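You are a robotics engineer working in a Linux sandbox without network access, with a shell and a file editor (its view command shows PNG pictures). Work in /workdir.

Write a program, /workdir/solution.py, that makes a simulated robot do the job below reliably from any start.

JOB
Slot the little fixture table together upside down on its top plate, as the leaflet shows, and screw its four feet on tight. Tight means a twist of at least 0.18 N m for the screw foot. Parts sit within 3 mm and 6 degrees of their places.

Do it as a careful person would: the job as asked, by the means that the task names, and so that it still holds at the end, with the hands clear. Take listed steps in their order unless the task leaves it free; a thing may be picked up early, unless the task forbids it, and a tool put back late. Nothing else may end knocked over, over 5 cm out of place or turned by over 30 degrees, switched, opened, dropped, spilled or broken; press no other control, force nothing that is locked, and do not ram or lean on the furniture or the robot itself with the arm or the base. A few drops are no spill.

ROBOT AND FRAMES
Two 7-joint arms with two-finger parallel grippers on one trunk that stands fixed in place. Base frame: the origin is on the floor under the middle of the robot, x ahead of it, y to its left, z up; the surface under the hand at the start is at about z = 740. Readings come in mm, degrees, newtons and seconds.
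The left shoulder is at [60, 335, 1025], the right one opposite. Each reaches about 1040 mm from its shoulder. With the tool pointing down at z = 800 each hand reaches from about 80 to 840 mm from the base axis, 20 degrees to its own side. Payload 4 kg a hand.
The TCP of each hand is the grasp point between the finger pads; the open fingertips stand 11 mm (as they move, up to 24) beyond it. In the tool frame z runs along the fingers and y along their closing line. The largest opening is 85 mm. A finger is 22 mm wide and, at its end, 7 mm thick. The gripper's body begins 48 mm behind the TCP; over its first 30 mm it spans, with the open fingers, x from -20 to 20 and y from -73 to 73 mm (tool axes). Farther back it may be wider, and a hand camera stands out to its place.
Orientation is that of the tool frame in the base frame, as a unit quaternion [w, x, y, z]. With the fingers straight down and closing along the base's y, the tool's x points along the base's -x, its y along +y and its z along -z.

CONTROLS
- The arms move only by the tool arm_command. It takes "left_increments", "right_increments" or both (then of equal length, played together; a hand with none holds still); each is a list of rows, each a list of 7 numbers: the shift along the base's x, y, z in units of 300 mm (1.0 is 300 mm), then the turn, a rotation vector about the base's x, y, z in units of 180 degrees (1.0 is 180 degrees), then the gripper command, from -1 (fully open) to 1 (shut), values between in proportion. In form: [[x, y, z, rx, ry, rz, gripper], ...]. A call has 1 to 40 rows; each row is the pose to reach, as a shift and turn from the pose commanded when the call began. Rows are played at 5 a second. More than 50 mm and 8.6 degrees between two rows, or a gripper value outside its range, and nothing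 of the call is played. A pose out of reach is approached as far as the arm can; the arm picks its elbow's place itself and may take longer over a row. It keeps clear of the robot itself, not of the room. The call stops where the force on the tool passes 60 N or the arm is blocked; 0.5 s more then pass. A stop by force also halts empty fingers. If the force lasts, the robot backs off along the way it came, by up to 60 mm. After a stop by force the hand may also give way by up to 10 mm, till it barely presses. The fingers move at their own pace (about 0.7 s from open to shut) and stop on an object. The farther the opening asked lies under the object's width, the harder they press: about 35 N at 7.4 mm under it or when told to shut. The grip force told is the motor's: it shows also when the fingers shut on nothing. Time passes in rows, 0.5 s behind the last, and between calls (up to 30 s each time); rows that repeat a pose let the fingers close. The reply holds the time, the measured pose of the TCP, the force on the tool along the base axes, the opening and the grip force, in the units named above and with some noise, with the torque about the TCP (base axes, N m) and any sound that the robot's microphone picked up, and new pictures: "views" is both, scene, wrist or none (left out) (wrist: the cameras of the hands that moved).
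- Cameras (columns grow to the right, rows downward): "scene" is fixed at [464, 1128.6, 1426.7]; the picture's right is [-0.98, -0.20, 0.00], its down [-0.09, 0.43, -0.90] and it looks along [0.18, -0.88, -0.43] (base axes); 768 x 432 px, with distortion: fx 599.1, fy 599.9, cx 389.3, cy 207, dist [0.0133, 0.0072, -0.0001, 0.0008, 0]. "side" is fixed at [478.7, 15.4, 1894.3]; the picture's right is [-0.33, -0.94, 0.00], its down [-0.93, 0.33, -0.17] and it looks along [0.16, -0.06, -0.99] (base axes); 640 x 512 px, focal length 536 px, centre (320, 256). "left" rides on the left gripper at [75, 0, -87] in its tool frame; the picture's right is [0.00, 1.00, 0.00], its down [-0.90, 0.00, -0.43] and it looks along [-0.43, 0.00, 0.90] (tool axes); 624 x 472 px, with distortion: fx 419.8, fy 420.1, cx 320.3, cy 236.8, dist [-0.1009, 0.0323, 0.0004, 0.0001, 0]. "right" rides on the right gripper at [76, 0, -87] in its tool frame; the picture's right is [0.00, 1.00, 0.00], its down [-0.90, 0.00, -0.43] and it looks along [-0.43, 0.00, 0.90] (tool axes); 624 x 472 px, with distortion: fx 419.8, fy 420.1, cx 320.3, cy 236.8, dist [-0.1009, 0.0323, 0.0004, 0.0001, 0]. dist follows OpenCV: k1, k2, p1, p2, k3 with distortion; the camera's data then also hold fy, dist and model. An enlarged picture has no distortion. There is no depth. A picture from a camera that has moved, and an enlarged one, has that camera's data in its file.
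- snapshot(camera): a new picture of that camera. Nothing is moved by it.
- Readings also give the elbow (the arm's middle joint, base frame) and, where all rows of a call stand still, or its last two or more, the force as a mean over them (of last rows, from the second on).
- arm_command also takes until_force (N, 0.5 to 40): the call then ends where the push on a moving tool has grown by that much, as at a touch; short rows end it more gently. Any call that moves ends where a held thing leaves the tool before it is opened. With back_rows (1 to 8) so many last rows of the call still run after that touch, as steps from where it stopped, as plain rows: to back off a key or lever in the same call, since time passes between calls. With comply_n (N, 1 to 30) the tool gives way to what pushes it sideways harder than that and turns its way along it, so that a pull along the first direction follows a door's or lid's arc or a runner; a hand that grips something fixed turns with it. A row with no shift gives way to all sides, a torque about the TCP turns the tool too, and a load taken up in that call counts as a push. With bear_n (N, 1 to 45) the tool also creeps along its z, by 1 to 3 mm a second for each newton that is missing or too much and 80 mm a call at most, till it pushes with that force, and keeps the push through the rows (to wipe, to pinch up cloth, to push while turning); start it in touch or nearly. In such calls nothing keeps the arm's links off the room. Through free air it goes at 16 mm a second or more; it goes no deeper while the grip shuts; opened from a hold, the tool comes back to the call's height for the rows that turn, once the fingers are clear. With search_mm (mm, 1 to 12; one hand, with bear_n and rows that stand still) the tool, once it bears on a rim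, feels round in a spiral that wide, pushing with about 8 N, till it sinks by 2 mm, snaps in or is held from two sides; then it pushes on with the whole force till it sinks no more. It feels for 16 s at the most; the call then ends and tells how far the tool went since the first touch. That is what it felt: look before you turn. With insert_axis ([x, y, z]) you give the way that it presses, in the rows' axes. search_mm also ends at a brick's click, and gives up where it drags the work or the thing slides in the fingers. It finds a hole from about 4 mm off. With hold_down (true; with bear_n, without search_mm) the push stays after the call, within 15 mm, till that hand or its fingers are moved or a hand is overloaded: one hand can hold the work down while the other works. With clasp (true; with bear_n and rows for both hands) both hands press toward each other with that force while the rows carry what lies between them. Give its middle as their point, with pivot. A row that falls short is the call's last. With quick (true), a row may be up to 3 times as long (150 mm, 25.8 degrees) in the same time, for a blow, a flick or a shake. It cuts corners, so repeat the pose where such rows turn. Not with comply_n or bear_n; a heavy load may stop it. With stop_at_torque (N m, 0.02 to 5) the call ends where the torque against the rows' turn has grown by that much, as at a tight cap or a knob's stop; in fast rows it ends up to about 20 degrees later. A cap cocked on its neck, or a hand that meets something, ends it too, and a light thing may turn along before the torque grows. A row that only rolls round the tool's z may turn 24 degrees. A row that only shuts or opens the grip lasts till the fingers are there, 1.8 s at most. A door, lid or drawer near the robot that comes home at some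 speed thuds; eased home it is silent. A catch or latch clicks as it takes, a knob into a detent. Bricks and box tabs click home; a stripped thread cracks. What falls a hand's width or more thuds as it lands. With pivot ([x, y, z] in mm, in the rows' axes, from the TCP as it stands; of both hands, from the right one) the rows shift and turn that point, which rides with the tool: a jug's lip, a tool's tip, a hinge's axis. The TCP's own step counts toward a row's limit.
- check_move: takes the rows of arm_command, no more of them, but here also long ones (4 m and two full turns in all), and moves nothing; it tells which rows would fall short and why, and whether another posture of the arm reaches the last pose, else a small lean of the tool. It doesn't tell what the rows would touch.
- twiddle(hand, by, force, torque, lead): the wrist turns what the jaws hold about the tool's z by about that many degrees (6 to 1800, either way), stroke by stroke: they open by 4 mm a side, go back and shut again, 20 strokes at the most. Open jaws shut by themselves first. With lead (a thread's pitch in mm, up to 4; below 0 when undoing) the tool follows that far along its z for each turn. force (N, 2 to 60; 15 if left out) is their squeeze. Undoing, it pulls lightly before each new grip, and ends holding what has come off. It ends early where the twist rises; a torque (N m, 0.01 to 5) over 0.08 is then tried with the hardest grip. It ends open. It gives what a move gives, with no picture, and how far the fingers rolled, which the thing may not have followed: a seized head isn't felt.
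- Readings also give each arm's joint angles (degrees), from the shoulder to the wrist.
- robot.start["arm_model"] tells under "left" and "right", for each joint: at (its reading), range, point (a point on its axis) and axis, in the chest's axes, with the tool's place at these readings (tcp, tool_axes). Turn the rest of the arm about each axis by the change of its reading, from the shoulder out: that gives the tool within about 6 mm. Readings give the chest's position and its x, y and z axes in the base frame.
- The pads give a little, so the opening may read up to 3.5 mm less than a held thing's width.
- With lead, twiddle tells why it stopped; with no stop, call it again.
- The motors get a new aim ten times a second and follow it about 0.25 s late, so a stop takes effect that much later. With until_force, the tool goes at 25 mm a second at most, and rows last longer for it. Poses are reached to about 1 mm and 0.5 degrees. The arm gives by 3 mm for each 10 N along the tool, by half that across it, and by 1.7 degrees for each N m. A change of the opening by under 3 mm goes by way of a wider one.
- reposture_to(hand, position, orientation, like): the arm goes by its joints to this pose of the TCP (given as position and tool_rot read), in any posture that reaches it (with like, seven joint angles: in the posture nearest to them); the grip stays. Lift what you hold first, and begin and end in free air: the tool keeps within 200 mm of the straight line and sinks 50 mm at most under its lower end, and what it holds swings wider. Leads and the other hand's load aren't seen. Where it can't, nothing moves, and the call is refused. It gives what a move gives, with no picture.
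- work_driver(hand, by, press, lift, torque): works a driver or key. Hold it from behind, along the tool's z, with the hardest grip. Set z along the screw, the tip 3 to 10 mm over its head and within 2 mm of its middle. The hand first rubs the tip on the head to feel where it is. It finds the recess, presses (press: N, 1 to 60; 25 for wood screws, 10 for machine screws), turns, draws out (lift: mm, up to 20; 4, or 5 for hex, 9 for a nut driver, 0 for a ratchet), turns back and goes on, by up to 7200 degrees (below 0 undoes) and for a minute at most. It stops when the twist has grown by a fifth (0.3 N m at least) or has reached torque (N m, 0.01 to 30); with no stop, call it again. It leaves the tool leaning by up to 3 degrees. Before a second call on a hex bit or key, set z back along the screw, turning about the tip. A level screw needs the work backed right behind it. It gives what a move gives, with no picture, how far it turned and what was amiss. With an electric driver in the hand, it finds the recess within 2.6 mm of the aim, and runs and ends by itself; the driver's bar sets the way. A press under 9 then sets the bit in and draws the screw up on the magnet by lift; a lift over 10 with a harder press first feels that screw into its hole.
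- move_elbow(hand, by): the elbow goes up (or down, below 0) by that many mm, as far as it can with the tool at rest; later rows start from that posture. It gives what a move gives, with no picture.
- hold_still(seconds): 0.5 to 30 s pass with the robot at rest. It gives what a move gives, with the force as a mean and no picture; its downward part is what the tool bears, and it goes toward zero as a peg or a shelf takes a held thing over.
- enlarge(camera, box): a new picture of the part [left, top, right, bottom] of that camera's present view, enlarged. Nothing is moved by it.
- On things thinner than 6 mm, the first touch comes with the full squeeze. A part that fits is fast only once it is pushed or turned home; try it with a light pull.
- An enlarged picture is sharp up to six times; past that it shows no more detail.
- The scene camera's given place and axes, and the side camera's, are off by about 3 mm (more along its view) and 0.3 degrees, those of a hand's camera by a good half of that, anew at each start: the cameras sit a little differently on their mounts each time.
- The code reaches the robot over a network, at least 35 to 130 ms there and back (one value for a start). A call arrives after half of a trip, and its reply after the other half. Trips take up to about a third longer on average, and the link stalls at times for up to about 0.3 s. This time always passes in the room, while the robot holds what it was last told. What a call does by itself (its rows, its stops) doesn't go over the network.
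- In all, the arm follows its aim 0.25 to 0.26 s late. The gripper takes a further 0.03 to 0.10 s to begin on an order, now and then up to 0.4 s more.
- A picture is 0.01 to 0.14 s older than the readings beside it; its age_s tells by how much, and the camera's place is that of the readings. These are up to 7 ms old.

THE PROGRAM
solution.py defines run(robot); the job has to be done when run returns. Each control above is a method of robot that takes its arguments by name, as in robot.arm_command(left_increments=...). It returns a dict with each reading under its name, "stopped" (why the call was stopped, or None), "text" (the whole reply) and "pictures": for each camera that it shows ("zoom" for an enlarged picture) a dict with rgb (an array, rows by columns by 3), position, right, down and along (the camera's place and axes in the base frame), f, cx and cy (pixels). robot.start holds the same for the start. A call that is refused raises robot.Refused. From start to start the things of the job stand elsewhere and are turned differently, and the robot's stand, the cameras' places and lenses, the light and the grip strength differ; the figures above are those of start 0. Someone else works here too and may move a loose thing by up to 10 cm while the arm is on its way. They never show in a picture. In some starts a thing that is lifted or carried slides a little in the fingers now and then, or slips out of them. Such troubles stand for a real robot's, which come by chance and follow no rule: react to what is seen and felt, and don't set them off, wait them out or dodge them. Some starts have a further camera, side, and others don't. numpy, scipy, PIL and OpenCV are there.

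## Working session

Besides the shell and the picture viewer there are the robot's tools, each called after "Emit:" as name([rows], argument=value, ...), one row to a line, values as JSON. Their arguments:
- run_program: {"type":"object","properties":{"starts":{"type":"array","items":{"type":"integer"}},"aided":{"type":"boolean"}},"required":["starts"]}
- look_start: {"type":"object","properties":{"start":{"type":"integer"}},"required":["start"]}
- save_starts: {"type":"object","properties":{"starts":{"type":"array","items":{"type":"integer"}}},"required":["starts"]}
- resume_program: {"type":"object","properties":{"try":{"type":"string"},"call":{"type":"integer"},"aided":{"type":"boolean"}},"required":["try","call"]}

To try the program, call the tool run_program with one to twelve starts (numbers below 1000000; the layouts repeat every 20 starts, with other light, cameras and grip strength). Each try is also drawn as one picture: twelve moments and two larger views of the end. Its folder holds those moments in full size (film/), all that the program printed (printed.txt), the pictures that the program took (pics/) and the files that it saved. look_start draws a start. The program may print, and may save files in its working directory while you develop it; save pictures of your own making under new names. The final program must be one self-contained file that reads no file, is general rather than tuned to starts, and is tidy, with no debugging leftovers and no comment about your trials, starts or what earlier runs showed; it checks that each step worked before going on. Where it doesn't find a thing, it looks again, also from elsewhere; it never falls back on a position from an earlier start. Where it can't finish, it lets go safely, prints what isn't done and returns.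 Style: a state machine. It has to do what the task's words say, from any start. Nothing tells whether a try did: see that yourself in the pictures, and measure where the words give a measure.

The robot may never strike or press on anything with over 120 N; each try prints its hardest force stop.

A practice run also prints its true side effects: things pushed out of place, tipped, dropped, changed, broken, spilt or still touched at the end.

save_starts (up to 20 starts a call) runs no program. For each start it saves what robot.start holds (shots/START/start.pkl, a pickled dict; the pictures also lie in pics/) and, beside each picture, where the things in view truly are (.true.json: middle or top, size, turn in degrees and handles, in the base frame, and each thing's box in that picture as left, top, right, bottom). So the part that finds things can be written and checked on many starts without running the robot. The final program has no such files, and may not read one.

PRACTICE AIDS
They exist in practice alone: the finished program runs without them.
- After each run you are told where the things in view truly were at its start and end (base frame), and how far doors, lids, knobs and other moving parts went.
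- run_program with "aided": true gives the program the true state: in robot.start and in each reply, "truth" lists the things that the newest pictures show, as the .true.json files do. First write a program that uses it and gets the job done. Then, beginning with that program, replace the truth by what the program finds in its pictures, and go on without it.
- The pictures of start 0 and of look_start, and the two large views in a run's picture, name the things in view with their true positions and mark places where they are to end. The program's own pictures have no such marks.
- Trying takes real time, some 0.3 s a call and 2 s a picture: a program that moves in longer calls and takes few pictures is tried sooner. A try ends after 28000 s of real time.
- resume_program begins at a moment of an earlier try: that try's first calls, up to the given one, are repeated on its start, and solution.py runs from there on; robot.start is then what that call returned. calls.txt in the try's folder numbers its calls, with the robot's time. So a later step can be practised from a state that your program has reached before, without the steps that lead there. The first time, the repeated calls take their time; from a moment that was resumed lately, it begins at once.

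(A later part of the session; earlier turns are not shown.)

```bash
cd /workdir && cat src/20_vision.py src/30_arm.py
```

```text
# ---------------------------------------------------------------- pictures

FLAT = np.diag([10.0, 10.0, 0.01, 0.001, 0.001, 10.0])
FREE = np.diag([10.0, 10.0, 10.0, 10.0, 10.0, 10.0])
WOOD_RGB = np.array([170, 135, 98], np.float32)
TONE_UNIT = 1e-4
DIRECTIONS = 8


class Picture:
    """An undistorted picture from a hand's camera, with the hands that may be in it."""

    def __init__(self, data, arm):
        self.rgb = data["rgb"]
        self.size = np.array(self.rgb.shape[1::-1])
        self.focal = data["f"]
        self.centre = np.array([data["cx"], data["cy"]]) - 0.5
        self.arm = arm
        self.tool = arm.pose
        self.hands = [Thing(Shape("hand", [], finger_blocks(arm.width) + HAND_BODY[:1]), arm.pose), arm.other.hand]
        smooth = cv2.GaussianBlur(self.rgb.astype(np.float32), (0, 0), 0.7)
        self.tones = (np.log(smooth + 20.0) / TONE_UNIT).astype(np.uint16)

    @property
    def pose(self):
        return self.tool @ self.arm.mount

    @property
    def eye(self):
        return self.pose[:3, 3]

    @cached_property
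    def colours(self):
        """The name of each pixel's colour, with the bench's wood as the white balance."""
        rgb = cv2.GaussianBlur(self.rgb.astype(np.float32), (0, 0), 1.0) * WOOD_RGB / self.arm.wood
        red, green, blue = np.moveaxis(np.log(rgb + 8.0), -1, 0)
        colours = np.select(
            [red - green > 0.5, (red - green < -0.14) & (blue - green < -0.07), rgb[..., 1] < 62,
             (red - blue > 0.36) & (rgb[..., 1] > 82), rgb[..., 1] < 150, red - blue > 0.07],
            [RED, GREEN, BLACK, WOOD, GREY, CREAM], WHITE).astype(np.uint8)
        for hand in self.hands:
            for box in hand.shape.blocks:
                corners = carry(hand.pose, Shape("block", [], [box]).corners())
                if ((corners - self.eye) @ self.pose[:3, 2]).min() > 10:
                    cv2.fillConvexPoly(colours, cv2.convexHull(self.project(corners).astype(np.int32)), HIDDEN)
        colours[[0, -1]] = colours[:, [0, -1]] = HIDDEN
        return colours

    def project(self, points):
        local = (points - self.eye) @ self.pose[:3, :3]
        return local[..., :2] / np.maximum(local[..., 2:], 1.0) * self.focal + self.centre

    def shows(self, points, things=()):
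        """Whether each point lies in the picture, with no hand and none of the things before it."""
        pixels = self.project(points)
        shown = np.all((pixels > 3) & (pixels < self.size - 4), axis=1)
        for thing in (*self.hands, *things):
            if shown.any():
                shown[shown] = ~thing.hides(self.eye, points[shown])
        return shown

    def pixels_at(self, points):
        pixels = np.clip(self.project(points) + 0.5, 0, self.size - 1).astype(np.int32)
        return pixels[..., 1], pixels[..., 0]

    def colour_at(self, points):
        return self.colours[self.pixels_at(points)]

    def brightness_at(self, points):
        return np.median(self.tones[self.pixels_at(points)]) * TONE_UNIT

    def edges_shown(self, thing, others):
        """The thing's edge samples that the picture should show, in the thing's own frame."""
        eye = carry(inverse(thing.pose), self.eye)
        edges = thing.shape.edges[thing.shape.facing(eye)]
        edges = edges[np.abs(np.sum(unit(edges[:, 0] - eye) * edges[:, 1], axis=1)) < 0.96]
        return edges[self.shows(carry(thing.pose, edges[:, 0]), [thing, *others])]

    def contrast_across(self, edges, pose, reach):
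        """Contrast along a short line across each edge sample.

        Gives the offsets along the lines, how far a step of the pose takes each sample along its
        line, and the contrasts.
        """
        points, along = carry(pose, edges[:, 0]), edges[:, 1] @ pose[:3, :3].T
        across = unit(np.cross(along, points - self.eye))
        pixel = max(np.median(length(points - self.eye)) / self.focal, reach / 16, 0.25)
        steps = int(np.ceil(max(reach / pixel, 1.5) * 2)) + 2
        offsets = np.arange(-steps, steps + 1) * pixel / 2
        lines = points[:, None] + offsets[:, None] * across[:, None]
        tones = sum(cv2.remap(self.tones, self.project(lines + k * along[:, None]).astype(np.float32), None,
                              cv2.INTER_LINEAR, borderMode=cv2.BORDER_REPLICATE) * (TONE_UNIT / 3)
                    for k in (-0.8, 0, 0.8))
        levers = np.c_[across, np.radians(np.cross(points - pose[:3, 3], across))]
        return offsets[2:-2], levers, length(tones[:, 4:] - tones[:, :-4])

    def nearest_edges(self, thing, others, reach):
        """For the thing's edge samples: (levers, offsets of the picture's edges, their strengths)."""
        edges = self.edges_shown(thing, others)
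        if not len(edges):
            return np.zeros((0, 6)), np.zeros(0), np.zeros(0)
        offsets, levers, contrast = self.contrast_across(edges, thing.pose, reach)
        before, here, after = contrast[:, :-2], contrast[:, 1:-1], contrast[:, 2:]
        strength = np.where((here >= before) & (here > after), here ** 2 / (here ** 2 + 0.1 ** 2), 0)
        best = np.argmax(strength * np.exp(-(offsets[1:-1] / offsets[-1]) ** 2), axis=1)
        before, here, after, strength = (values[np.arange(len(best)), best]
                                         for values in (before, here, after, strength))
        fine = np.clip((after - before) / np.maximum(4 * here - 2 * before - 2 * after, 1e-6), -0.5, 0.5)
        return levers, offsets[best + 1] + fine * (offsets[1] - offsets[0]), strength

    def edge_maps(self, distance):
        """How near each pixel lies to an edge of each direction, shrunk to a millimetre a pixel."""
        scale = min(1.0, distance / self.focal)
        tones = cv2.resize(self.tones * np.float32(TONE_UNIT), None, fx=scale, fy=scale,
                           interpolation=cv2.INTER_AREA)
        along_x, along_y = (cv2.Sobel(tones, cv2.CV_32F, *order) / 8 for order in ((1, 0), (0, 1)))
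        doubled = np.sum((along_x + 1j * along_y) ** 2, axis=-1)
        doubled /= np.abs(doubled) + 0.045 ** 2
        maps = [np.maximum((-doubled * np.exp(-2j * np.pi * k / DIRECTIONS)).real, 0).astype(np.float32) ** 2
                for k in range(DIRECTIONS)]
        return scale, np.stack([cv2.GaussianBlur(cv2.dilate(layer, np.ones((3, 3))), (0, 0), 1.2)
                                for layer in maps], axis=-1)


def colour_share(pictures, points, colours, axis=()):
    """In what share of their views the points show one of the colours; 0 where there is no view."""
    right = seen = 0
    for picture in pictures:
        found = picture.colour_at(points)
        right = right + np.isin(found, colours).sum(axis=axis)
        seen = seen + (found != HIDDEN).sum(axis=axis)
    return right / np.maximum(seen, 1)


def settle(rows, gaps, weights, amounts, reach):
    """Small amounts for which rows @ amounts meets the gaps, with no heed to those far out."""
    for scale in (1.0, 0.6, 0.4, 0.3, 0.3):
        trusted = rows.T * weights / (1 + ((gaps - rows @ amounts) / (scale * reach)) ** 2) ** 2
        amounts = np.linalg.solve(trusted @ rows + np.eye(len(amounts)), trusted @ gaps)
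    return amounts


def fit(shape, pose, pictures, others=(), freedom=FREE, reaches=(3.0, 2.0, 1.2, 0.8)):
    """Draw the shape's edges onto those in the pictures.

    Each row of freedom is a step (shift, turn) that the pose may well be off by.  Gives the pose,
    and the share of the edges that are found where that pose has them.
    """
    start, amounts, support = pose, np.zeros(len(freedom)), 0.0
    for reach in reaches:
        found = [picture.nearest_edges(Thing(shape, pose), others, reach) for picture in pictures]
        levers, offsets, weights = map(np.concatenate, zip(*found))
        if len(offsets) < 10:
            return pose, 0.0
        slack = np.repeat([0.6 + 0.6 * length(pose[:3, 3] - picture.eye) / picture.focal for picture in pictures],
                          [len(each[1]) for each in found])
        rows = levers @ freedom.T
        gaps = offsets + rows @ amounts
        amounts = settle(rows, gaps, weights, amounts, reach)
        pose = nudged(start, amounts @ freedom)
        support = np.mean(weights * (np.abs(gaps - rows @ amounts) < slack))
    return pose, support


def slide_onto(shape, pose, pictures, others, steps):
    """The pose after that one of the small steps which puts most contrast under the edges."""
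    scores = np.zeros(len(steps))
    for picture in pictures:
        edges = picture.edges_shown(Thing(shape, pose), others)
        if len(edges):
            swing = np.radians(length(steps[:, 3:]).max()) * length(edges[:, 0]).max()
            offsets, levers, contrast = picture.contrast_across(edges, pose, length(steps[:, :3]).max() + swing)
            index = (steps @ levers.T - offsets[0]) / (offsets[1] - offsets[0]) + 0.5
            index = np.clip(index, 0, len(offsets) - 1).astype(np.int32)
            scores += (contrast / (contrast + 0.2))[np.arange(len(edges)), index].sum(axis=1)
    return nudged(pose, steps[np.argmax(scores - 1e-3 * length(steps))])


def in_axes(pose, spans):
    """Six steps of these sizes along and about the pose's own axes."""
    return np.diag(spans) @ np.kron(np.eye(2), pose[:3, :3].T)


def grid_of_steps(spans, counts):
    """All sums of the steps in spans, each taken from minus to plus itself."""
    return np.array(list(itertools.product(*(np.linspace(-1, 1, count) for count in counts)))) @ spans


def flat_steps(span, turn_span):
    return grid_of_steps(np.diag([span, span, 0, 0, 0, turn_span])[[0, 1, 5]], (15, 15, 9))


def likeness(shape, poses, pictures, samples):
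    """For each of many poses, how well so many of the shape's edge samples meet the pictures' edges."""
    chosen = np.random.default_rng(0).permutation(len(shape.edges))[:samples]
    edges = shape.edges[chosen]
    ends = np.r_[edges[:, 0], edges[:, 0] + edges[:, 1]]
    ends = np.c_[ends, np.ones(len(ends))].astype(np.float32).T
    sums = np.zeros((len(poses), 2))

    def meet(batch):
        local = (inverse(picture.pose) @ batch)[:, :3].astype(np.float32)
        x, y, depth = np.moveaxis(local @ ends, 1, 0)
        pixels = (x + 1j * y) * (picture.focal / np.maximum(depth, 1)) + complex(*picture.centre + 0.5)
        at, ahead = np.split(pixels, 2, axis=1)
        layer = np.rint(np.angle(ahead - at) * (DIRECTIONS / np.pi)).astype(np.int32) % DIRECTIONS
        column, row = np.clip(at.real, 0, picture.size[0] - 1), np.clip(at.imag, 0, picture.size[1] - 1)
        shown = (shape.facing(-np.einsum("nij,ni->nj", local[..., :3], local[..., 3]), chosen)
                 & (picture.colours[row.astype(np.int32), column.astype(np.int32)] != HIDDEN))
        met = maps[np.minimum(row * scale, len(maps) - 1).astype(np.int32),
                   np.minimum(column * scale, maps.shape[1] - 1).astype(np.int32), layer]
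        return np.c_[(met * shown).sum(axis=1), shown.sum(axis=1)]

    for picture in pictures:
        in_view = picture.colour_at(poses[:, :3, 3]) != HIDDEN
        if in_view.any():
            scale, maps = picture.edge_maps(np.median(length(poses[in_view, :3, 3] - picture.eye)))
            sums[in_view] += in_batches(meet, poses[in_view])
    return sums[:, 0] / (sums[:, 1] + 0.2 * len(chosen))


def best_poses(shape, batches, pictures, count):
    """So many poses out of the batches, unlike each other, at which the shape best matches the pictures."""
    shares = ((poses, colour_share(pictures, carry(poses, shape.spine), shape.colours, -1)) for poses in batches)
    poses, share = map(np.concatenate, zip(*((poses[share > 0.6], share[share > 0.6]) for poses, share in shares)))
    for samples, keep in ((36, 8000), (240, 2000)):
        order = np.argsort(-likeness(shape, poses, pictures, samples) * share)[:keep]
        poses, share = poses[order], share[order]
    best = []
    while len(poses) and len(best) < count:
        best.append(poses[0].astype(float))
        poses = poses[(length(poses[:, :3, 3] - poses[0, :3, 3]) > 12)
                      | (angle_between(poses[:, :3, 2], poses[0, :3, 2]) > 50)]
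    return best



# ---------------------------------------------------------------- the arms

UPPER_ARM, FOREARM, WRIST_TO_TCP = 420.8, 314.4, 309.5
LONGEST_STRETCH = 727.0
ROW_UNITS = np.array([300.0, 300.0, 300.0, 180.0, 180.0, 180.0])
CAMERA_SQUINT = turn(Y, 19)
FOREARM_SHAPE = Shape("forearm", [], [peg(48, -45, FOREARM + 45)])


class Setback(Exception):
    """A step went otherwise than meant; the job looks round and takes it up again."""


class Rig:
    """The robot with its newest readings."""

    def __init__(self, robot):
        self.robot = robot
        self.readings = robot.start
        self.arms = (Arm(self, "left"), Arm(self, "right"))

    def call(self, control, **arguments):
        """Run a control that gives readings; tells why it was stopped, or None."""
        try:
            self.readings = getattr(self.robot, control)(**arguments)
        except self.robot.Refused as refusal:
            raise Setback(f"{control} was refused: {refusal}") from None
        return self.readings["stopped"]

    def play(self, routes, **options):
        """Play each arm's poses as rows; tells why the arms stopped, or None."""
        for first in range(0, max(map(len, routes.values())), 40):
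            parts = {arm: poses[first:first + 40] for arm, poses in routes.items()}
            stopped = self.call("arm_command", **options,
                                **{f"{arm.name}_increments": arm.rows(part) for arm, part in parts.items()})
            for arm, part in parts.items():
                arm.follow_aim(part[-1], stopped)
            for arm in self.arms:
                arm.check_load()
            if stopped and not options:
                raise Setback(f"a free move was stopped: {stopped}")
            if stopped:
                return stopped
        return None


class Arm:
    """One arm: its readings, its load, its reach, its moves and its camera."""

    def __init__(self, rig, name):
        self.rig = rig
        self.name = name
        self.side = 1 if name == "left" else -1
        self.model = rig.readings["arm_model"][name]
        self.chest = shift(*rig.readings["chest position"])
        self.shoulder = carry(self.chest, self.model["point"][1])
        self.dead_ends = []
        self.rest = shift(400, 500 * self.side, 1000) @ turn(Z, 180) @ DOWN
        self.opening = WIDEST
        self.aim = self.pose
        self.held = self.grasp = None
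        lens = rig.robot.snapshot(camera=name)["pictures"][name]
        camera = shift(*lens["position"])
        camera[:3, :3] = Rotation.from_matrix(np.c_[lens["right"], lens["down"], lens["along"]]).as_matrix()
        self.lens = lens
        self.mount = inverse(self.pose) @ camera
        self.wood = WOOD_RGB

    def reading(self, what):
        return np.array(self.rig.readings[f"{self.name}_{what}"], float)

    @property
    def other(self):
        return self.rig.arms[self.side > 0]

    @property
    def pose(self):
        pose = shift(*self.reading("position"))
        pose[:3, :3] = Rotation.from_quat(np.roll(self.reading("tool_rot"), -1)).as_matrix()
        return pose

    @property
    def width(self):
        return float(self.reading("grip_width"))

    @property
    def joints(self):
        return self.reading("joint angles")

    @property
    def roll(self):
        """The last joint's angle, counted so that it grows as the tool turns about its z."""
        return self.side * self.joints[6]

    @property
    def twisted(self):
        """Whether the wrist is about straight, bent over backward or rolled near to its end."""
        return self.joints[5] < 5 or abs(self.roll) > 130

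    @property
    def hand(self):
        return Thing(hand_shape(self.width), self.pose)

    @property
    def forearm(self):
        wrist = carry(self.pose, -WRIST_TO_TCP * Z)
        return Thing(FOREARM_SHAPE, shift(*wrist) @ turn(swing_between(Z, self.reading("elbow") - wrist)))

    @property
    def swivel(self):
        """How far the elbow has swung outward from its highest place."""
        span, upper_arm = self.forearm.middle - self.shoulder, self.reading("elbow") - self.shoulder
        out = unit(np.cross(Z, span))
        return np.degrees(np.arctan2(self.side * upper_arm @ out, upper_arm @ np.cross(unit(span), out)))

    @property
    def load(self):
        """The held part in the base frame; held has it in the tool's frame."""
        return self.held and Thing(self.held.shape, self.pose @ self.held.pose)

    def check_load(self):
        if self.held and self.width < self.grasp.width / 2:
            name, self.held = self.held.shape.name, None
            raise Setback(f"the {name} slipped out of the {self.name} hand")

    def skin(self):
        """Points round the hand and its load, in the tool's frame."""
        if self.held:
            return np.r_[hand_skin(self.grasp.width), carry(self.held.pose, self.held.shape.skin())]
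        return hand_skin(round(self.opening))

    def pose_at(self, joints):
        """The tool's pose at these joint angles."""
        pose, tool = self.chest, shift(*self.model["tcp"])
        tool[:3, :3] = np.transpose(self.model["tool_axes"])
        for point, axis, angle in zip(np.array(self.model["point"]), self.model["axis"], joints - self.model["at"]):
            pose = pose @ shift(*point) @ turn(axis, angle) @ shift(*-point)
        return pose @ tool

    def posture(self, poses):
        """About how the arm stands at these poses: shoulder to wrist, the wrist's bend and its roll."""
        span = poses[..., :3, 3] - WRIST_TO_TCP * poses[..., :3, 2] - self.shoulder
        stretch = np.clip(length(span), 200, UPPER_ARM + FOREARM - 1)[..., None]
        ahead = (UPPER_ARM ** 2 - FOREARM ** 2 + stretch ** 2) / (2 * stretch)
        out = unit(np.cross(Z, span))
        elbow_way = 0.96 * np.cross(unit(span), out) + 0.28 * self.side * out
        forearm = (stretch - ahead) * unit(span) - np.sqrt(UPPER_ARM ** 2 - ahead ** 2) * elbow_way
        x, y, z = np.moveaxis(np.einsum("...i,...ij->...j", forearm, poses[..., :3, :3]), -1, 0)
        return length(span), np.degrees(np.arctan2(np.hypot(x, y), z)), -np.degrees(np.arctan2(y, x))

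    def strain(self, poses):
        """How awkward each pose is for the arm; infinite where it is out of reach."""
        stretch, bend, roll = self.posture(poses)
        from_trunk = length(poses[..., :2, 3] - WRIST_TO_TCP * poses[..., :2, 2])
        excesses = ((stretch - 705) / 20, (440 - stretch) / 60, (430 - from_trunk) / 15, (48 - bend) / 8,
                    (bend - 100) / 8, abs(roll) / 200, (abs(roll) - 95) / 20)
        reached = (stretch > 320) & (stretch < LONGEST_STRETCH) & (bend > 24) & (bend < 110) & (abs(roll) < 140)
        failures = sum((length(poses[..., :3, 3] - end[:3, 3]) < 70) * (poses[..., :3, 2] @ end[:3, 2] > 0.93)
                       for end in self.dead_ends)
        return np.where(reached, np.maximum(excesses, 0).sum(axis=0) + 15 * failures, np.inf)

    def within_reach(self, pose):
        """The pose, leaned about the TCP by as much as the arm needs to get there."""
        axis = unit(np.cross(pose[:3, 2], pose[:3, 3] - self.shoulder))
        for lean in range(60):
            leaned = nudged(pose, np.r_[0, 0, 0, lean * axis])
            stretch, bend, _ = self.posture(leaned)
            if stretch < LONGEST_STRETCH + 4 and bend < 114:
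                break
        return leaned

    def route(self, stations, pace=45.0):
        """Rows' poses from the aim through the stations, rolling the way round that the wrist allows."""
        start, roll, poses = self.aim, self.roll, []
        for end in stations:
            swing = swing_between(start[:3, 2], end[:3, 2])
            twist = heading(inverse(turn(swing) @ start) @ end)
            if abs(twist) > 20:
                wanted = self.posture(end)[2] - roll
                twist = wanted + wrapped(twist - wanted)
            step = np.r_[end[:3, 3] - start[:3, 3], swing]
            count = int(max(length(step[:3]) / pace, np.hypot(length(swing), twist) / min(7.5, pace))) + 1
            poses += [nudged(start, step * k / count) @ turn(Z, twist * k / count) for k in range(1, count + 1)]
            start, roll = end, self.posture(end)[2]
        return poses

    def rows(self, poses):
        grip = float(np.clip(1 - 2 * self.opening / WIDEST, -1, 1))
        return [[*(step_between(self.aim, pose) / ROW_UNITS).tolist(), grip] for pose in poses]

    def follow_aim(self, end, stopped):
        """Keep track of the commanded pose, from which the next rows count."""
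        text = self.rig.readings["text"]
        if stopped and "row's line" in text:
            step, got = step_between(self.aim, end), step_between(self.aim, self.pose)
            self.aim = nudged(self.aim, step * (got @ step) / max(step @ step, 1e-9))
        elif stopped or "out of reach" in text:
            self.aim = self.pose
        else:
            self.aim = end

    def play(self, poses, **options):
        return self.rig.play({self: list(poses)}, **options)

    def move(self, *stations, pace=45.0, **options):
        poses = self.route(stations, pace)
        return self.play(poses + poses[-1:], **options)

    def can_play(self, poses):
        reply = self.rig.robot.check_move(**{f"{self.name}_increments": self.rows(poses)})
        return "fall short" not in reply["text"]

    def raise_elbow(self):
        """Bring the elbow up again if it has drifted far to one side."""
        if not -24 < self.swivel < np.clip(self.joints[5], 28, 55):
            self.follow_aim(self.aim, self.rig.call("move_elbow", hand=self.name, by=300))

    def reposture(self, joints):
        pose = self.pose_at(joints)
        self.rig.call("reposture_to", hand=self.name, position=pose[:3, 3].tolist(), like=joints.tolist(),
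                      orientation=np.roll(Rotation.from_matrix(pose[:3, :3]).as_quat(), 1).tolist())
        self.aim = self.pose
        self.check_load()

    def trim(self, share=1.0):
        """In free air, count what the hand hangs beside its aim as part of the aim."""
        self.aim = nudged(self.aim, share * step_between(self.aim, self.pose))

    def grip(self, opening):
        self.opening = opening
        self.play([self.aim] * 2)

    def lift(self, height):
        self.move(self.within_reach(raised(self.aim, height)), pace=12)

    def let_go(self):
        """Open the hand and draw it back along its fingers."""
        self.held = None
        self.grip(self.grasp.opening)
        self.move(self.within_reach(self.aim @ BACKED_OFF), pace=15)
        self.trim()

    def sighting(self, target, distance, turns):
        """The tool's poses at which its camera looks at the target from the z of each turn."""
        poses = turns @ turn(Z, 180) @ DOWN @ CAMERA_SQUINT
        poses[..., :3, 3] = target + distance * turns[..., :3, 2] - poses[..., :3, :3] @ self.mount[:3, 3]
        return poses

    def picture(self, subject=None):
        """A picture from the hand's camera: all of its view, or enlarged round the subject's points."""
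        size = np.array(self.lens["rgb"].shape[1::-1])
        middle, half = size / 2, size / 2
        if subject is not None:
            local = carry(inverse(self.pose @ self.mount), subject)
            pixels = local[:, :2] / np.maximum(local[:, 2:], 1) * self.lens["f"] + [self.lens["cx"], self.lens["cy"]]
            pixels = np.clip(pixels, 0, size)
            half = half * np.clip(np.max(np.ptp(pixels, axis=0) / size), 0.18, 1.0)
            middle = np.clip((pixels.min(axis=0) + pixels.max(axis=0)) / 2, half, size - half)
        box = np.rint(np.r_[middle - half, middle + half]).astype(int).tolist()
        return Picture(self.rig.robot.enlarge(camera=self.name, box=box)["pictures"]["zoom"], self)
```

```bash
cd /workdir && cat src/40_bench.py
```

```text
# ---------------------------------------------------------------- what lies on the bench

CELL = 4.0
MAP_X, MAP_Y = np.arange(380, 1120, CELL), np.arange(-780, 781, CELL)
MAP = np.stack(np.meshgrid(MAP_X, MAP_Y, [BENCH_HEIGHT], indexing="ij"), axis=-1)[:, :, 0]
SURE, PLAIN = 0.45, 0.66


def cell_of(points):
    """The index of each point's cell in a flattened map."""
    rows, columns = np.moveaxis(np.rint((points[..., :2] - MAP[0, 0, :2]) / CELL).astype(np.int32), -1, 0)
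    return np.clip(rows, 0, len(MAP_X) - 1) * len(MAP_Y) + np.clip(columns, 0, len(MAP_Y) - 1)


def cell_steps(offsets):
    """By how much each offset changes the index in a flattened map."""
    return np.trunc(offsets[:, :2] / CELL).astype(np.int32) @ [len(MAP_Y), 1]


def relief(things):
    """A map of how high the things stand."""
    heights = np.full(MAP.shape[:2], BENCH_HEIGHT, np.float32)
    for thing in things:
        points = carry(thing.pose, thing.shape.skin(0.7 * CELL))
        np.maximum.at(heights.ravel(), cell_of(points), points[:, 2].astype(np.float32))
    return heights


def resting_poses(shape, cells, heights):
    """For each way of lying: the poses at which the shape comes to rest with its middle over the cells."""
    probes = shape.skin(12.0)
    for turns in shape.ways_to_lie:
        lows = np.empty((len(turns), len(cells)), np.float32)
        for low, points in zip(lows, carry(turns, probes)):
            points = points[np.argsort(points[:, 2])]
            steps, lowest = np.unique(cell_steps(points), return_index=True)
            low[:] = (heights.take(steps[:, None] + cells, mode="clip") - points[lowest, 2:]).max(axis=0)
        resting = turns.astype(np.float32)[lows.argmin(axis=0)]
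        resting[:, :3, 3] = np.c_[MAP.reshape(-1, 3)[cells, :2], lows.min(axis=0)]
        yield resting[resting[:, 2, 3] < BENCH_HEIGHT + 125]


def judge(shape, pose, pictures, others, freedom=FREE):
    """Fit the shape; gives the pose and how well edges and colours bear it out.

    In a single view the colours count for little, since the parts shine and mirror the ground.
    """
    pose, support = fit(shape, pose, pictures, others, freedom, (4.0, 3.0, 2.0, 1.2, 0.8))
    share = colour_share(pictures, carry(pose, shape.spine), shape.colours, -1)
    return pose, support * min(1.0, share + (0.2 if len(pictures) > 1 else 0.8))


def judge_nearby(shape, pose, pictures, others, span):
    """Judge the shape at its best place within the span round the pose, at the same height and tilt."""
    spin = [1, 1, 1, 1, 1, shape is not FOOT or abs(pose[2, 2]) < 0.95]
    slid = slide_onto(shape, pose, pictures, others, flat_steps(span, 500 / max(shape.high[0], 50)) * spin)
    return max((judge(shape, guess, pictures, others, FLAT * spin) for guess in (pose, slid)), key=lambda each: each[1])


def levelled(shape, pose, score, pictures, others):
    """The pose squarely on the ground under it, unless the pictures speak for its tilt."""
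    up = pose[:3, np.argmax(abs(pose[2, :3]))]
    up = up * np.sign(up[2])
    level = nudged(pose, np.r_[0, 0, 0, swing_between(up, Z)])
    ground = relief(others).ravel()[cell_of(pose[:3, 3])]
    level = raised(level, ground - carry(level, shape.skin())[:, 2].min())
    level, level_score = judge_nearby(shape, level, pictures, others, 8.0)
    return level if level_score > score - 0.05 else pose


def hub_evidence(pose, pictures):
    """How much the pictures speak for a foot's bright hub on the side where this pose has it."""
    hub, knurl = carry(pose, FOOT.spine * 0.53 - 9 * Z), carry(pose, FOOT.spine)
    return sum(picture.brightness_at(hub) - picture.brightness_at(knurl) - 0.3 for picture in pictures
               if angle_between(picture.eye - pose[:3, 3], pose[:3, 2]) > 82 and picture.shows(hub).all())


def right_way_round(shape, pose, score, pictures, others):
    """The pose and its score, turned over where the pictures speak for that."""
    turned, turned_score = judge(shape, pose @ turn(X, 180), pictures, others)
    if shape is FOOT:
        better = hub_evidence(turned, pictures) > hub_evidence(pose, pictures)
    elif shape is BAR:
        better = turned[2, 2] > 0
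    else:
        better = turned_score > score and turned[2, 2] > -0.6
    return (turned, turned_score) if better else (pose, score)


def seen_edges(picture, things):
    """The points of the things' edges that the picture should show, and how well it shows each."""
    points, support = [np.zeros((0, 3))], [[]]
    for thing in things:
        others = [other for other in things if other is not thing]
        _, offsets, strengths = picture.nearest_edges(thing, others, 1.0)
        points.append(carry(thing.pose, picture.edges_shown(thing, others)[:, 0]))
        support.append(strengths * (abs(offsets) < 1.2))
    return np.concatenate(points), np.concatenate(support)


def opacity(thing, pictures, backdrops):
    """1 where the edges behind the thing are hidden as they should be, less where they show through."""
    through = np.concatenate([support[thing.hides(picture.eye, points)]
                              for picture, (points, support) in zip(pictures, backdrops)])
    return min(1.0, 1 - 1.5 * np.sum(through - 0.35) / (len(through) + 40))


def steadiness(thing, others):
    """1 where the thing is borne up on all sides of its middle, less where it would fall."""
    points = carry(thing.pose, thing.shape.skin(4.0))
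    props = [BENCH_TOP] + [other for other in others if other.shape is not LEAFLET]
    touching = points[np.min([prop.distance(points, 7.0) for prop in props], axis=0) < 6, :2].astype(np.float32)
    steady = len(touching) and cv2.pointPolygonTest(cv2.convexHull(touching), thing.middle[:2].tolist(), True) > -4
    return 1.0 if steady else 0.8


def search(shape, pictures, others, area, wanted=1):
    """Up to so many things of this shape, lying anyhow in the area of the map."""
    heights = relief(others)
    ground = np.dstack([MAP[..., :2], heights])
    coloured = np.any([colour_share(pictures, ground + lift * Z, shape.colours) > 0.7 for lift in range(3, 60, 7)], 0)
    cells = np.flatnonzero(area & ndimage.binary_dilation(coloured, iterations=3 if shape is FOOT else 1))
    poses = best_poses(shape, resting_poses(shape, cells, heights), pictures, 14 + 8 * wanted)
    backdrops = [seen_edges(picture, others) for picture in pictures]
    judged = []
    for guess in poses:
        pose, score = judge(shape, guess, pictures, others)
        thing = Thing(shape, pose)
        judged.append((pose, score, score * opacity(thing, pictures, backdrops) * steadiness(thing, others)))
    found = []
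    for pose, score, merit in sorted(judged, key=lambda each: -each[2]):
        if len(found) < wanted and merit > SURE and clearance(shape.spine, pose, others + found)[0] > -1:
            pose = levelled(shape, *right_way_round(shape, pose, score, pictures, others), pictures, others)
            found.append(Thing(shape, pose, merit < PLAIN or angle_between(pose[:3, 2], Z) > 5))
    return found


def find_board(shape, pictures, others):
    """The pose of a flat board on the bench, from the patch that it makes on the wood; or None."""
    top = MAP - shape.low[2] * Z
    own, wood = (colour_share(pictures, top, colours).astype(np.float32) for colours in (shape.colours, [WOOD]))
    own[relief(others) > BENCH_HEIGHT] = -1
    ticks = np.arange(-54, 55) * CELL
    around = np.stack(np.meshgrid(ticks, ticks, [0], indexing="ij"), axis=-1)[:, :, 0]
    guesses = []
    for yaw in range(-90, 90, 2):
        out = (np.abs(carry(turn(Z, -yaw), around)) - shape.high)[..., :2].max(axis=-1)
        inside, brim, outside = (np.float32(zone / zone.sum())
                                 for zone in (out < 0, abs(out + 6) < 6, abs(out - 8) < 6))
        scores = cv2.filter2D(own, -1, inside) + cv2.filter2D(wood, -1, 2 * outside - brim - inside)
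        guesses.append((scores.max(), shift(*top.reshape(-1, 3)[scores.argmax()]) @ turn(Z, yaw)))
    pose = slide_onto(shape, max(guesses, key=lambda guess: guess[0])[1], pictures, others, flat_steps(8, 3))
    pose, support = fit(shape, pose, pictures, others, FLAT)
    return pose if support > 0.2 else None


def find_leaflet(pictures, others):
    """The leaflet on its stand, or None."""
    white = colour_share(pictures, MAP + 8 * Z, LEAFLET.colours) > 0.5
    spots = MAP[ndimage.binary_dilation(white, iterations=2) & ~ndimage.binary_erosion(white, iterations=2)]
    poses = np.array([turn(Z, yaw) @ LEAFLET_LEAN for yaw in np.arange(-45, 45, 1.5)])
    poses = np.repeat(poses[:, None], len(spots), axis=1)
    poses[..., :3, 3] += spots
    judged = [judge(LEAFLET, pose, pictures, others, FLAT) for pose in best_poses(LEAFLET, poses, pictures, 4)]
    pose, score = max(judged, key=lambda each: each[1], default=(None, 0.0))
    return Thing(LEAFLET, pose) if score > 0.25 else None


def calibrate(arms, plate, pictures, others):
    """Set the cameras' mounts so that all pictures agree on the plate; gives the plate's pose.

    Unknown are the plate's pose, both mounts, and a small error in the tool's pose in each picture.
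    """
    mounts = [arm.mount for arm in arms]
    spreads = np.array([[10, 10, 0.3, 0.01, 0.01, 10]] + [[4, 4, 4, 0.5, 0.5, 0.5]] * 2
                       + [[0.3, 0.3, 0.3, 0.1, 0.1, 0.1]] * len(pictures))
    amounts = np.zeros(spreads.size)
    rows, gaps, weights = [], [], []
    for number, picture in enumerate(pictures):
        seen = slide_onto(PLATE, plate, [picture], others, flat_steps(5, 0.6))
        seen, support = fit(PLATE, seen, [picture], others, FREE, (2.0, 1.5, 1.0, 1.0))
        levers, offsets, strengths = picture.nearest_edges(Thing(PLATE, seen), others, 1.0)
        row = np.zeros((len(levers), *spreads.shape))
        row[:, 0] = levers
        for unknown, pivot, axes in ((1 + arms.index(picture.arm), picture.eye, picture.tool[:3, :3]),
                                     (3 + number, picture.tool[:3, 3], np.eye(3))):
            swing = levers[:, 3:] + np.radians(np.cross(seen[:3, 3] - pivot, levers[:, :3]))
            row[:, unknown] = -np.c_[levers[:, :3] @ axes, swing @ axes]
        rows.append((row * spreads).reshape(len(levers), spreads.size))
        gaps.append(offsets + levers @ step_between(plate, seen))
        weights.append(strengths * (support > 0.6))
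    for reach in (8.0, 2.0):
        amounts = settle(*map(np.concatenate, (rows, gaps, weights)), amounts, reach)
    steps = amounts.reshape(spreads.shape) * spreads
    for arm, mount, step in zip(arms, mounts, steps[1:]):
        arm.mount = nudged(mount, step)
    return nudged(plate, steps[0])


def wood_colour(pictures):
    """The colour in which these pictures of one camera show the bench's wood."""
    rgb = np.concatenate([picture.rgb[::6, ::6].reshape(-1, 3) for picture in pictures]) + np.float32(1)
    red, green, blue = np.log(rgb).T
    warm = (red - blue > 0.22) & (abs(red - green - 0.2) < 0.25) & (green - blue > 0.15)
    return np.median(rgb[warm], axis=0) if warm.any() else WOOD_RGB


def find_rack(shape, pictures, others):
    """A rack, turned so that its combs lie where the pictures show steel; or None."""
    pose = find_board(shape, pictures, others)
    if pose is None:
        return None
    combs = skin_of(shape.blocks[1:3], 10.0)
    return Thing(shape, max(pose, pose @ turn(Z, 180),
                            key=lambda way: colour_share(pictures, carry(way, combs), STEEL, -1)))


def span_of(things, front, back, aside):
    """The part of the map that the things span together, with these margins."""
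    corners = np.concatenate([carry(thing.pose, thing.shape.corners()) for thing in things])[:, :2]
    low, high = corners.min(axis=0) - [front, aside], corners.max(axis=0) + [back, aside]
    return np.all((MAP[..., :2] > low) & (MAP[..., :2] < high), axis=-1)


def rise(part, goal):
    """By how much the part's highest end stands over its place at the goal."""
    return np.max((carry(part.pose, part.shape.spine) - carry(goal, part.shape.spine))[:, 2])


class Bench:
    """What is known to lie where."""

    def __init__(self):
        self.plate = None
        self.filled = frozenset()
        self.fixtures = []
        self.loose = []
        self.mishaps = []
        self.inland = None

    @property
    def table(self):
        return Thing(table_shape(self.filled), self.plate)

    def things(self, without=None):
        table = [] if self.plate is None else [self.table]
        return table + self.fixtures + [part for part in self.loose if part is not without]

    def obstacles(self, without=None):
        return [BENCH_TOP, *self.things(without)]

    def open_seats(self, shape=None):
        return [number for number, seat in enumerate(SEATS)
                if number not in self.filled and shape in (None, seat.shape)]

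    def missing(self, shape):
        return len(self.open_seats(shape)) - sum(part.shape is shape for part in self.loose)

    def follow_table(self, pictures, others=(), guesses=()):
        """Find the table where it was, or else near one of the guesses; tells whether it is there."""
        shape, others = self.table.shape, [*self.loose, *others]
        fits = [] if self.plate is None else [fit(shape, self.plate, pictures, others, FLAT)]
        if not fits or fits[0][1] < 0.7:
            fits += [fit(shape, slide_onto(shape, guess, pictures, others, flat_steps(9, 4)), pictures, others, FLAT)
                     for guess in (self.plate, *guesses) if guess is not None]
        pose, support = max(fits, key=lambda each: each[1], default=(None, 0.0))
        if support > SURE:
            self.plate = pose
        return support > SURE

    def follow_part(self, part, pictures, span=12.0):
        """Find a loose part near where it should be; tells whether it is there."""
        pose, score = judge_nearby(part.shape, part.pose, pictures, self.things(part), span)
        if score > SURE:
            part.pose = pose
        return score > SURE

    def is_seated(self, number, pictures):
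        """Whether the pictures show a part well down in this seat."""
        shape, goal = SEATS[number].shape, self.plate @ SEATS[number].pose
        others = [Thing(table_shape(self.filled - {number}), self.plate), *self.loose]
        pose = slide_onto(shape, goal, pictures, others, np.outer(np.arange(-2, 9, 0.5), np.eye(6)[2]))
        pose, support = fit(shape, pose, pictures, others, in_axes(goal, [0.3, 0.3, 5, 0.3, 5, 0.1]))
        return support > SURE and rise(Thing(shape, pose), goal) < 2.5

    def take_stock(self, pictures):
        """Find the racks, the leaflet and all parts that are not in their seats."""
        guesses, self.loose, self.fixtures = [part for part in self.loose if not part.doubtful], [], []
        for shape in (CROSS_RACK, LONG_RACK):
            self.fixtures += filter(None, [find_rack(shape, pictures, self.things())])
        guesses += [Thing(shape, rack.pose @ pose) for rack in self.fixtures for shape, pose in RACKED[rack.shape]]
        boards = self.things()
        leaflets = list(filter(None, [find_leaflet(pictures, boards)]))
        self.fixtures += leaflets
        for part in guesses:
            if (self.missing(part.shape) and self.follow_part(part, pictures, 5.0)
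                    and clearance(part.shape.spine, part.pose, self.loose)[0] > 0):
                self.loose.append(part)
        covered = (colour_share(pictures, MAP, [WOOD]) > 0.4) | (relief(self.things()) > BENCH_HEIGHT)
        covered = ndimage.binary_fill_holes(ndimage.binary_closing(covered, iterations=8))
        self.inland = CELL * ndimage.distance_transform_edt(covered & span_of(boards, 125, 260, 220))
        area = (self.inland > 0) & (relief(leaflets) == BENCH_HEIGHT)
        for shape in filter(self.missing, HANDLING):
            self.loose += search(shape, pictures, self.things(), area, self.missing(shape))

    def free_rests(self, shape, obstacles):
        """For each way of setting the part down: the poses on even ground with room round them."""
        ground = self.inland > 25
        heights = np.where(ground, relief(obstacles), 0)
        low, high = ndimage.minimum_filter(heights, 7), ndimage.maximum_filter(heights, 7)
        cells = cell_of(MAP[::4, ::4][ground[::4, ::4]])
        for rest in HANDLING[shape].rests:
            bottom, top = np.percentile(carry(rest, shape.skin())[:, 2], [0, 100])
            around = ndimage.maximum_filter(heights, 2 * int((28 + 0.4 * (top - bottom)) / CELL) + 1)
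            poses = []
            for yaw in range(0, 360, 15):
                way = turn(Z, yaw) @ rest
                under = cells + np.unique(cell_steps(carry(way, shape.skin(12.0))))[:, None]
                floor = low.take(under, mode="clip").min(axis=0)
                free = ((abs(floor - BENCH_HEIGHT) < 15) & (high.take(under, mode="clip").max(axis=0) < floor + 1)
                        & (around.take(under, mode="clip").max(axis=0) < floor + 21))
                spots = np.c_[MAP.reshape(-1, 3)[cells[free], :2], floor[free] - bottom]
                poses += [shift(*spot) @ way for spot in spots]
            yield np.reshape(poses, (-1, 4, 4))
```

```bash
cd /workdir && cat src/50_plan.py src/55_moves.py
```

```text
# ---------------------------------------------------------------- the way of a part to its seat

STEEPEST_LEAN = 62.0
REGRASP_COST = 8.0
MEETINGS = np.array([shift(x, y, 950) @ turn(vector) for x in (600, 690) for y in (-140, 0, 140)
                     for vector in Rotation.random(500, random_state=0).as_rotvec(degrees=True)])

# A part is taken by the arm with the grasp.  It then goes to the rest, or to the meeting where
# the other arm takes it with the second grasp, or else to its seat.
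Transfer = namedtuple("Transfer", "arm grasp rest meeting second", defaults=(None, None, None))


def cheapest(costs, count):
    """The indices of up to so many finite costs, from the lowest on."""
    order = np.argsort(costs, axis=None)[:min(count, np.isfinite(costs).sum())]
    return zip(*np.unravel_index(order, costs.shape))


def has_room(grasp, pose, obstacles):
    """Whether a hand can come, shut, open and go, where it holds a part at this pose."""
    tool = pose @ grasp.pose
    return clearance(hand_skin(grasp.opening, grasp.width), [tool, tool @ BACKED_OFF], obstacles, 1.0).min() > 0


def turns_of(shape, pose):
    return np.array([pose @ turn(Z, yaw) for yaw in range(0, 360, HANDLING[shape].period)])


@lru_cache(maxsize=None)
def grasps_of(shape):
    """The grasps at which the part itself keeps clear of the hand's body."""
    grasps = HANDLING[shape].grasps
    gaps = clearance(halo(HAND_BODY, 10.0), [grasp.pose for grasp in grasps], [Thing(shape, UPRIGHT)])
    return list(itertools.compress(grasps, gaps > 0))


class Planner:
    """Finds how the arms bring one part to a seat, if need be by way of the bench or the other hand.

    A table of costs has a row for each arm and a column for each grasp.
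    """

    def __init__(self, arms, bench, part, goals, keep_out, for_later):
        self.arms, self.bench, self.part, self.goals = arms, bench, part, goals
        self.keep_out, self.for_later = keep_out, for_later
        self.handling = HANDLING[part.shape]
        self.obstacles = bench.obstacles(part)
        self.grasps = grasps_of(part.shape)
        self.poses, _, _, self.costs, self.square, _ = map(np.array, zip(*self.grasps))

    def holding(self, pose, obstacles, lift=25.0, lean=STEEPEST_LEAN):
        """The costs of holding the part at this pose and lifting it from there."""
        tools = pose @ self.poses
        costs = np.array([np.maximum(arm.strain(tools), arm.strain(raised(tools, lift))) for arm in self.arms])
        costs = np.where(angle_between(tools[:, :3, 2], -Z) < lean, costs, np.inf)
        for column in np.flatnonzero(np.isfinite(costs).any(axis=0) & bool(obstacles)):
            if not has_room(self.grasps[column], pose, obstacles):
                costs[:, column] = np.inf
        return costs

    @cached_property
    def picking(self):
        """The costs of picking the part up; a grasp like one that has failed costs more."""
        tools = self.part.pose @ self.poses
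        failures = sum((length(tools[:, :3, 3] - failed[:3, 3]) < 20) * (angle_between(tools[:, :3, 2], failed[:3, 2]) < 15)
                       * (abs(tools[:, :3, 1] @ failed[:3, 1]) > 0.9) for failed in self.bench.mishaps)
        return self.holding(self.part.pose, self.obstacles) + self.costs + 2.0 * failures

    @cached_property
    def seating(self):
        obstacles = [] if self.for_later else self.obstacles
        return np.min([self.holding(pose, obstacles, self.handling.entry + HOVER, self.handling.lean)
                       for goal in self.goals for pose in turns_of(self.part.shape, goal)], axis=0)

    @cached_property
    def rests(self):
        """Free poses on the bench, and for each the tables of costs of taking and of leaving it there."""
        poses, taking, leaving = [], [], []
        for free in self.bench.free_rests(self.part.shape, self.bench.things(self.part) + self.keep_out):
            near = np.min([length(free[:, :2, 3] - arm.shoulder[:2]) for arm in self.arms], axis=0) < 760
            free = np.random.default_rng(0).permutation(free[near])[:250 if poses else 1000]
            costs = np.full((len(free), 2, len(self.grasps)), np.inf, np.float32)
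            for column, grasp in enumerate(self.grasps if len(free) else []):
                tools = free @ grasp.pose
                floor = carry(free[0], self.part.shape.skin())[:, 2].min()
                if (angle_between(tools[0, :3, 2], -Z) < STEEPEST_LEAN
                        and carry(tools[0], hand_skin(grasp.opening))[:, 2].min() > floor):
                    costs[:, :, column] = np.transpose([arm.strain(raised(tools, HOVER)) for arm in self.arms])
            tall = np.ptp(carry(free, self.part.shape.corners())[..., 2], axis=1) > 32
            poses.append(free)
            taking.append(np.where(self.square, costs + self.costs.astype(np.float32), np.float32(np.inf)))
            leaving.append(np.where(self.square | ~tall[:, None, None], costs, np.float32(np.inf)))
        return [np.concatenate(each) for each in (poses, taking, leaving)]

    @cached_property
    def onward(self):
        """What it costs to get to the seat from each of the rests, and from each hold."""
        _, taking, leaving = self.rests
        from_hold = self.seating.astype(np.float32)
        for _ in range(3):
            from_rest = (taking + from_hold).min(axis=(1, 2)) + REGRASP_COST
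            from_hold = np.minimum(from_hold, (leaving + from_rest[:, None, None]).min(axis=0, initial=np.inf))
        return from_rest, from_hold

    def outlook(self):
        """A rough cost of the part's whole way, by which to choose among parts."""
        return min((self.picking + self.seating).min(), self.picking.min() + 3 * REGRASP_COST)

    def direct(self, entry):
        for row, column in cheapest(entry + self.seating, 0 if self.for_later else 1):
            return Transfer(self.arms[row], self.grasps[column])
        return None

    def by_the_bench(self, entry, dead_end=np.inf):
        """The best transfer to a rest; one with no way on from it costs dead_end."""
        poses, taking, leaving = self.rests
        from_rest, from_hold = self.onward
        detours = length(poses[:, :3, 3] - self.part.middle) + length(poses[:, :3, 3] - self.goals[0][:3, 3])
        arriving = leaving + entry.astype(np.float32)
        brinks = np.maximum(130 - self.bench.inland.ravel()[cell_of(poses[:, :3, 3])], 0)
        costs = arriving.min(axis=(1, 2)) + np.minimum(from_rest, dead_end) + detours / 400 + brinks / 30
        for number, in cheapest(costs, 300):
            (row, column), = cheapest(arriving[number], 1)
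            ways_on = [self.grasps[later] for _, later in cheapest(taking[number] + from_hold, 3)]
            if has_room(self.grasps[column], poses[number], self.obstacles) and (
                    not ways_on or any(has_room(grasp, poses[number], self.obstacles) for grasp in ways_on)):
                return Transfer(self.arms[row], self.grasps[column], poses[number])
        return None

    def by_the_other_hand(self, entry, onward):
        """The best transfer to the other hand, whose holds cost so much from there on."""
        for row, column in cheapest(entry, 60):
            giver, grasp = self.arms[row], self.grasps[column]
            hand = Thing(hand_shape(grasp.opening), grasp.pose)
            apart = angle_between(self.poses[:, :3, 2], grasp.pose[:3, 2])
            costs = np.where(self.square & (apart > 80), onward[1 - row] + self.costs - apart / 60, np.inf)
            for later, in cheapest(costs, 40):
                second = self.grasps[later]
                if not has_room(second, UPRIGHT, [hand]):
                    continue
                strains = sum(arm.strain(MEETINGS @ (hold.pose @ back)) for back in (UPRIGHT, BACKED_OFF)
                              for arm, hold in ((giver, grasp), (giver.other, second)))
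                for number, in cheapest(strains, 20):
                    if all(has_room(hold, raised(MEETINGS[number], -40), self.obstacles) for hold in (grasp, second)):
                        if clearance(self.part.shape.skin(), MEETINGS[number], self.obstacles)[0] > 25:
                            return Transfer(giver, grasp, None, MEETINGS[number], second)
        return None

    def transfer(self, entry):
        """The first transfer on the part's way, from holds that cost so much to come by; or None."""
        if np.isinf(entry).all():
            return None
        return (self.direct(entry) or self.by_the_bench(entry) or self.by_the_other_hand(entry, self.onward[1])
                or self.by_the_bench(entry, 10 * REGRASP_COST))

    def way_out(self, entry):
        """The first transfer toward any rest at all; or None."""
        return (self.by_the_bench(entry, 10 * REGRASP_COST)
                or self.by_the_other_hand(entry, self.rests[2].min(axis=0, initial=np.inf)))

    def anew(self):
        """The same planner, with its costs yet to be worked out."""
        return Planner(self.arms, self.bench, self.part, self.goals, self.keep_out, self.for_later)

    def hold_of(self, arm):
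        """The table of costs for the part as this arm holds it."""
        return np.where([[each is arm and grasp is arm.grasp for grasp in self.grasps] for each in self.arms],
                        0.0, np.inf)


# ---------------------------------------------------------------- moving and looking over the bench

TRAVEL_LEVELS = (0, 850, 890, 930, 980, 1040, 1100)
SWEEP = ((600, 520, 3), (590, 310, 3), (620, 100, 3), (820, 100, 18), (820, 310, 18), (820, 520, 18))
ROUND = ((110, 0, 330), (35, 35, 230), (-35, 12, 330), (-110, 35, 270))
SIGHTS = np.array([turn(Z, way) @ turn(Y, lean) @ turn(Z, roll - way) for lean in (2, 12, 24, 35, 46)
                   for way in range(0, 360, 30) for roll in range(0, 360, 20)])
SIDE_SIGHTS = np.array([[turn(Z, way) @ turn(Y, lean) @ turn(Z, roll) for roll in range(0, 360, 20)]
                        for lean in (52, 60, 68) for way in range(0, 360, 12)])
EASY_JOINTS = np.array([-38.0, 12.0, -14.0, 96.0, 3.0, 73.0, 24.0])


class Mover:
    """Takes the hands round the things on the bench and round each other."""

    def __init__(self, arms, bench):
        self.arms = arms
        self.bench = bench
        self.sweeps = 0

    def obstacles(self, arm):
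        return self.bench.obstacles() + list(filter(None, [arm.other.hand, arm.other.forearm, arm.other.load]))

    @staticmethod
    def clear_way(arm, goal, obstacles):
        """Stations of the lowest way to the goal that keeps off the obstacles, or None."""
        skin = arm.skin()
        ends = clearance(skin, [arm.aim, goal], obstacles)
        for margin, detour, level in itertools.product((22, 8), ([], [arm.rest]), TRAVEL_LEVELS):
            up, over = (arm.within_reach(raised(pose, max(0, level - pose[2, 3]))) for pose in (arm.aim, goal))
            stations = [up, *detour, over, goal]
            poses = np.array([arm.within_reach(pose) for pose in arm.route(stations, 20.0)])
            away = length(poses[:, None, :3, 3] - [arm.aim[:3, 3], goal[:3, 3]])
            wanted = np.minimum((ends - 3 + 0.2 * away).min(axis=1), margin)
            bends = arm.posture(np.array([arm.aim, *poses]))[1]
            if bends.min() >= min(margin, *bends[[0, -1]] - 3) and np.all(clearance(skin, poses, obstacles) > wanted):
                return stations
        return None

    def follow_way(self, arm, goal):
        """Go a clear way to the goal, piece by piece with the elbow up; tells whether the hand got there."""
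        way = self.clear_way(arm, goal, self.obstacles(arm))
        if way is None:
            return False
        poses = arm.route([*map(arm.within_reach, arm.route(way, 30.0 if arm.held else 44.0)), goal, goal])
        for piece in np.array_split(poses, len(poses) // 12 + 1):
            arm.raise_elbow()
            if not arm.can_play(piece):
                return False
            arm.play(piece)
        arm.trim(0.5)
        return True

    def try_travel(self, arm, goal, opening=None, other_stays=False):
        """Take the hand and its load to the goal, if it can be done; an empty other hand makes room."""
        other_yields = not (other_stays or arm.other.held)
        if opening is not None:
            arm.opening = opening
        if other_yields:
            way = self.clear_way(arm, goal, self.bench.obstacles()) or [goal]
            if clearance(arm.skin(), arm.route(way), [arm.other.hand, arm.other.forearm], 60.0).min() < 40:
                self.park(arm.other)
        if not arm.twisted or length(step_between(arm.aim, goal)) < 100:
            if self.follow_way(arm, goal) or other_yields and self.park(arm.other) and self.follow_way(arm, goal):
                return True
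        self.unwind(arm)
        if self.follow_way(arm, goal):
            return True
        arm.dead_ends.append(goal)
        return False

    def travel(self, arm, goal, opening=None):
        if not self.try_travel(arm, goal, opening):
            raise Setback(f"the {arm.name} hand has no clear way")

    def unwind(self, arm):
        """Bring the arm back to an easy posture, high over the bench and by its joints in short steps."""
        arm.raise_elbow()
        arm.lift(max(0, TRAVEL_LEVELS[-2] - arm.aim[2, 3]))
        change = EASY_JOINTS - arm.joints
        shares = np.linspace(0, 1, 3 * int(abs(change).max() / 60 + 1) + 1)[:, None]
        ways = [arm.joints + change * shares ** np.repeat(lags, (4, 3)) for lags in ((1, 1), (0.5, 2), (2, 0.5))]
        gaps = [clearance(arm.skin(), list(map(arm.pose_at, way[1:])), self.obstacles(arm), 60.0).min() for way in ways]
        if max(gaps) > 15:
            for joints in ways[np.argmax(gaps)][3::3]:
                arm.reposture(joints)

    def park(self, arm):
        """Take the hand to its place of rest; tells whether it is there."""
        return length(step_between(arm.aim, arm.rest)) < 10 or self.try_travel(arm, arm.rest, other_stays=True)

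    def take_viewpoint(self, arm, poses, costs, obstacles, other_stays=False):
        """Take the open hand to the cheapest of the poses that it can get to; tells whether there is one."""
        for _ in range(4):
            viewpoint = next((poses[index] for index in cheapest(costs + arm.strain(poses), 400)
                              if clearance(hand_skin(WIDEST), poses[index], obstacles)[0] > 25), None)
            if viewpoint is not None and self.try_travel(arm, viewpoint, WIDEST, other_stays):
                return True
        return False

    def sweep(self):
        """Pictures of the whole bench from above, from somewhat other places each time."""
        pictures, offset = [], [-50 * np.sin(2 * self.sweeps), 90 * np.sin(1.3 * self.sweeps), 0]
        self.sweeps += 1
        for arm in self.arms:
            for x, y, lean in SWEEP:
                target = np.add([x, y * arm.side, BENCH_HEIGHT], offset)
                if self.try_travel(arm, arm.within_reach(arm.sighting(target, 440, turn(Y, -lean))), WIDEST):
                    pictures.append(arm.picture())
        return pictures

    def look(self, arm, target, views=ROUND):
        """Pictures of the target, from views given as (the wrist's roll, lean, distance)."""
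        pictures = []
        for roll, lean, distance in views:
            poses = arm.sighting(target, distance, SIGHTS)
            costs = abs(arm.posture(poses)[2] - roll) / 10 + abs(angle_between(SIGHTS[:, :3, 2], Z) - lean) / 5
            if self.take_viewpoint(arm, poses, costs, self.bench.obstacles()):
                pictures.append(arm.picture())
        return pictures

    def nearer_arm(self, point):
        return min(self.arms, key=lambda arm: length(point - arm.shoulder))

    def watch(self, worker, part, keep_out=()):
        """Bring the other hand's camera to where it sees, from the side, the part at the worker's hand."""
        watcher, ways = worker.other, SIDE_SIGHTS[:, 0, :3, 2]
        poses = watcher.sighting(part.middle, 280, SIDE_SIGHTS)
        edges, screens = carry(part.pose, part.shape.edges[::7, 0]), [worker.hand, *self.bench.things()]
        hidden = [np.any([thing.hides(part.middle + 280 * way, edges) for thing in screens], axis=0).mean()
                  if way[1] * watcher.side > 0.2 else np.inf for way in ways]
        if part.shape is FOOT:
            insight = length(np.cross(ways, unit(carry(worker.pose, worker.mount[:3, 3]) - part.middle)))
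        else:
            insight = abs(ways @ worker.pose[:3, 1])
        costs = 10 * np.array(hidden) - 8 * np.minimum(insight, 0.65)
        costs = costs[:, None] + length(poses[..., :3, 3] - watcher.aim[:3, 3]) / 300
        if not self.take_viewpoint(watcher, poses, costs, self.obstacles(watcher) + list(keep_out), True):
            raise Setback(f"the {part.shape.name} cannot be seen from the side")
```

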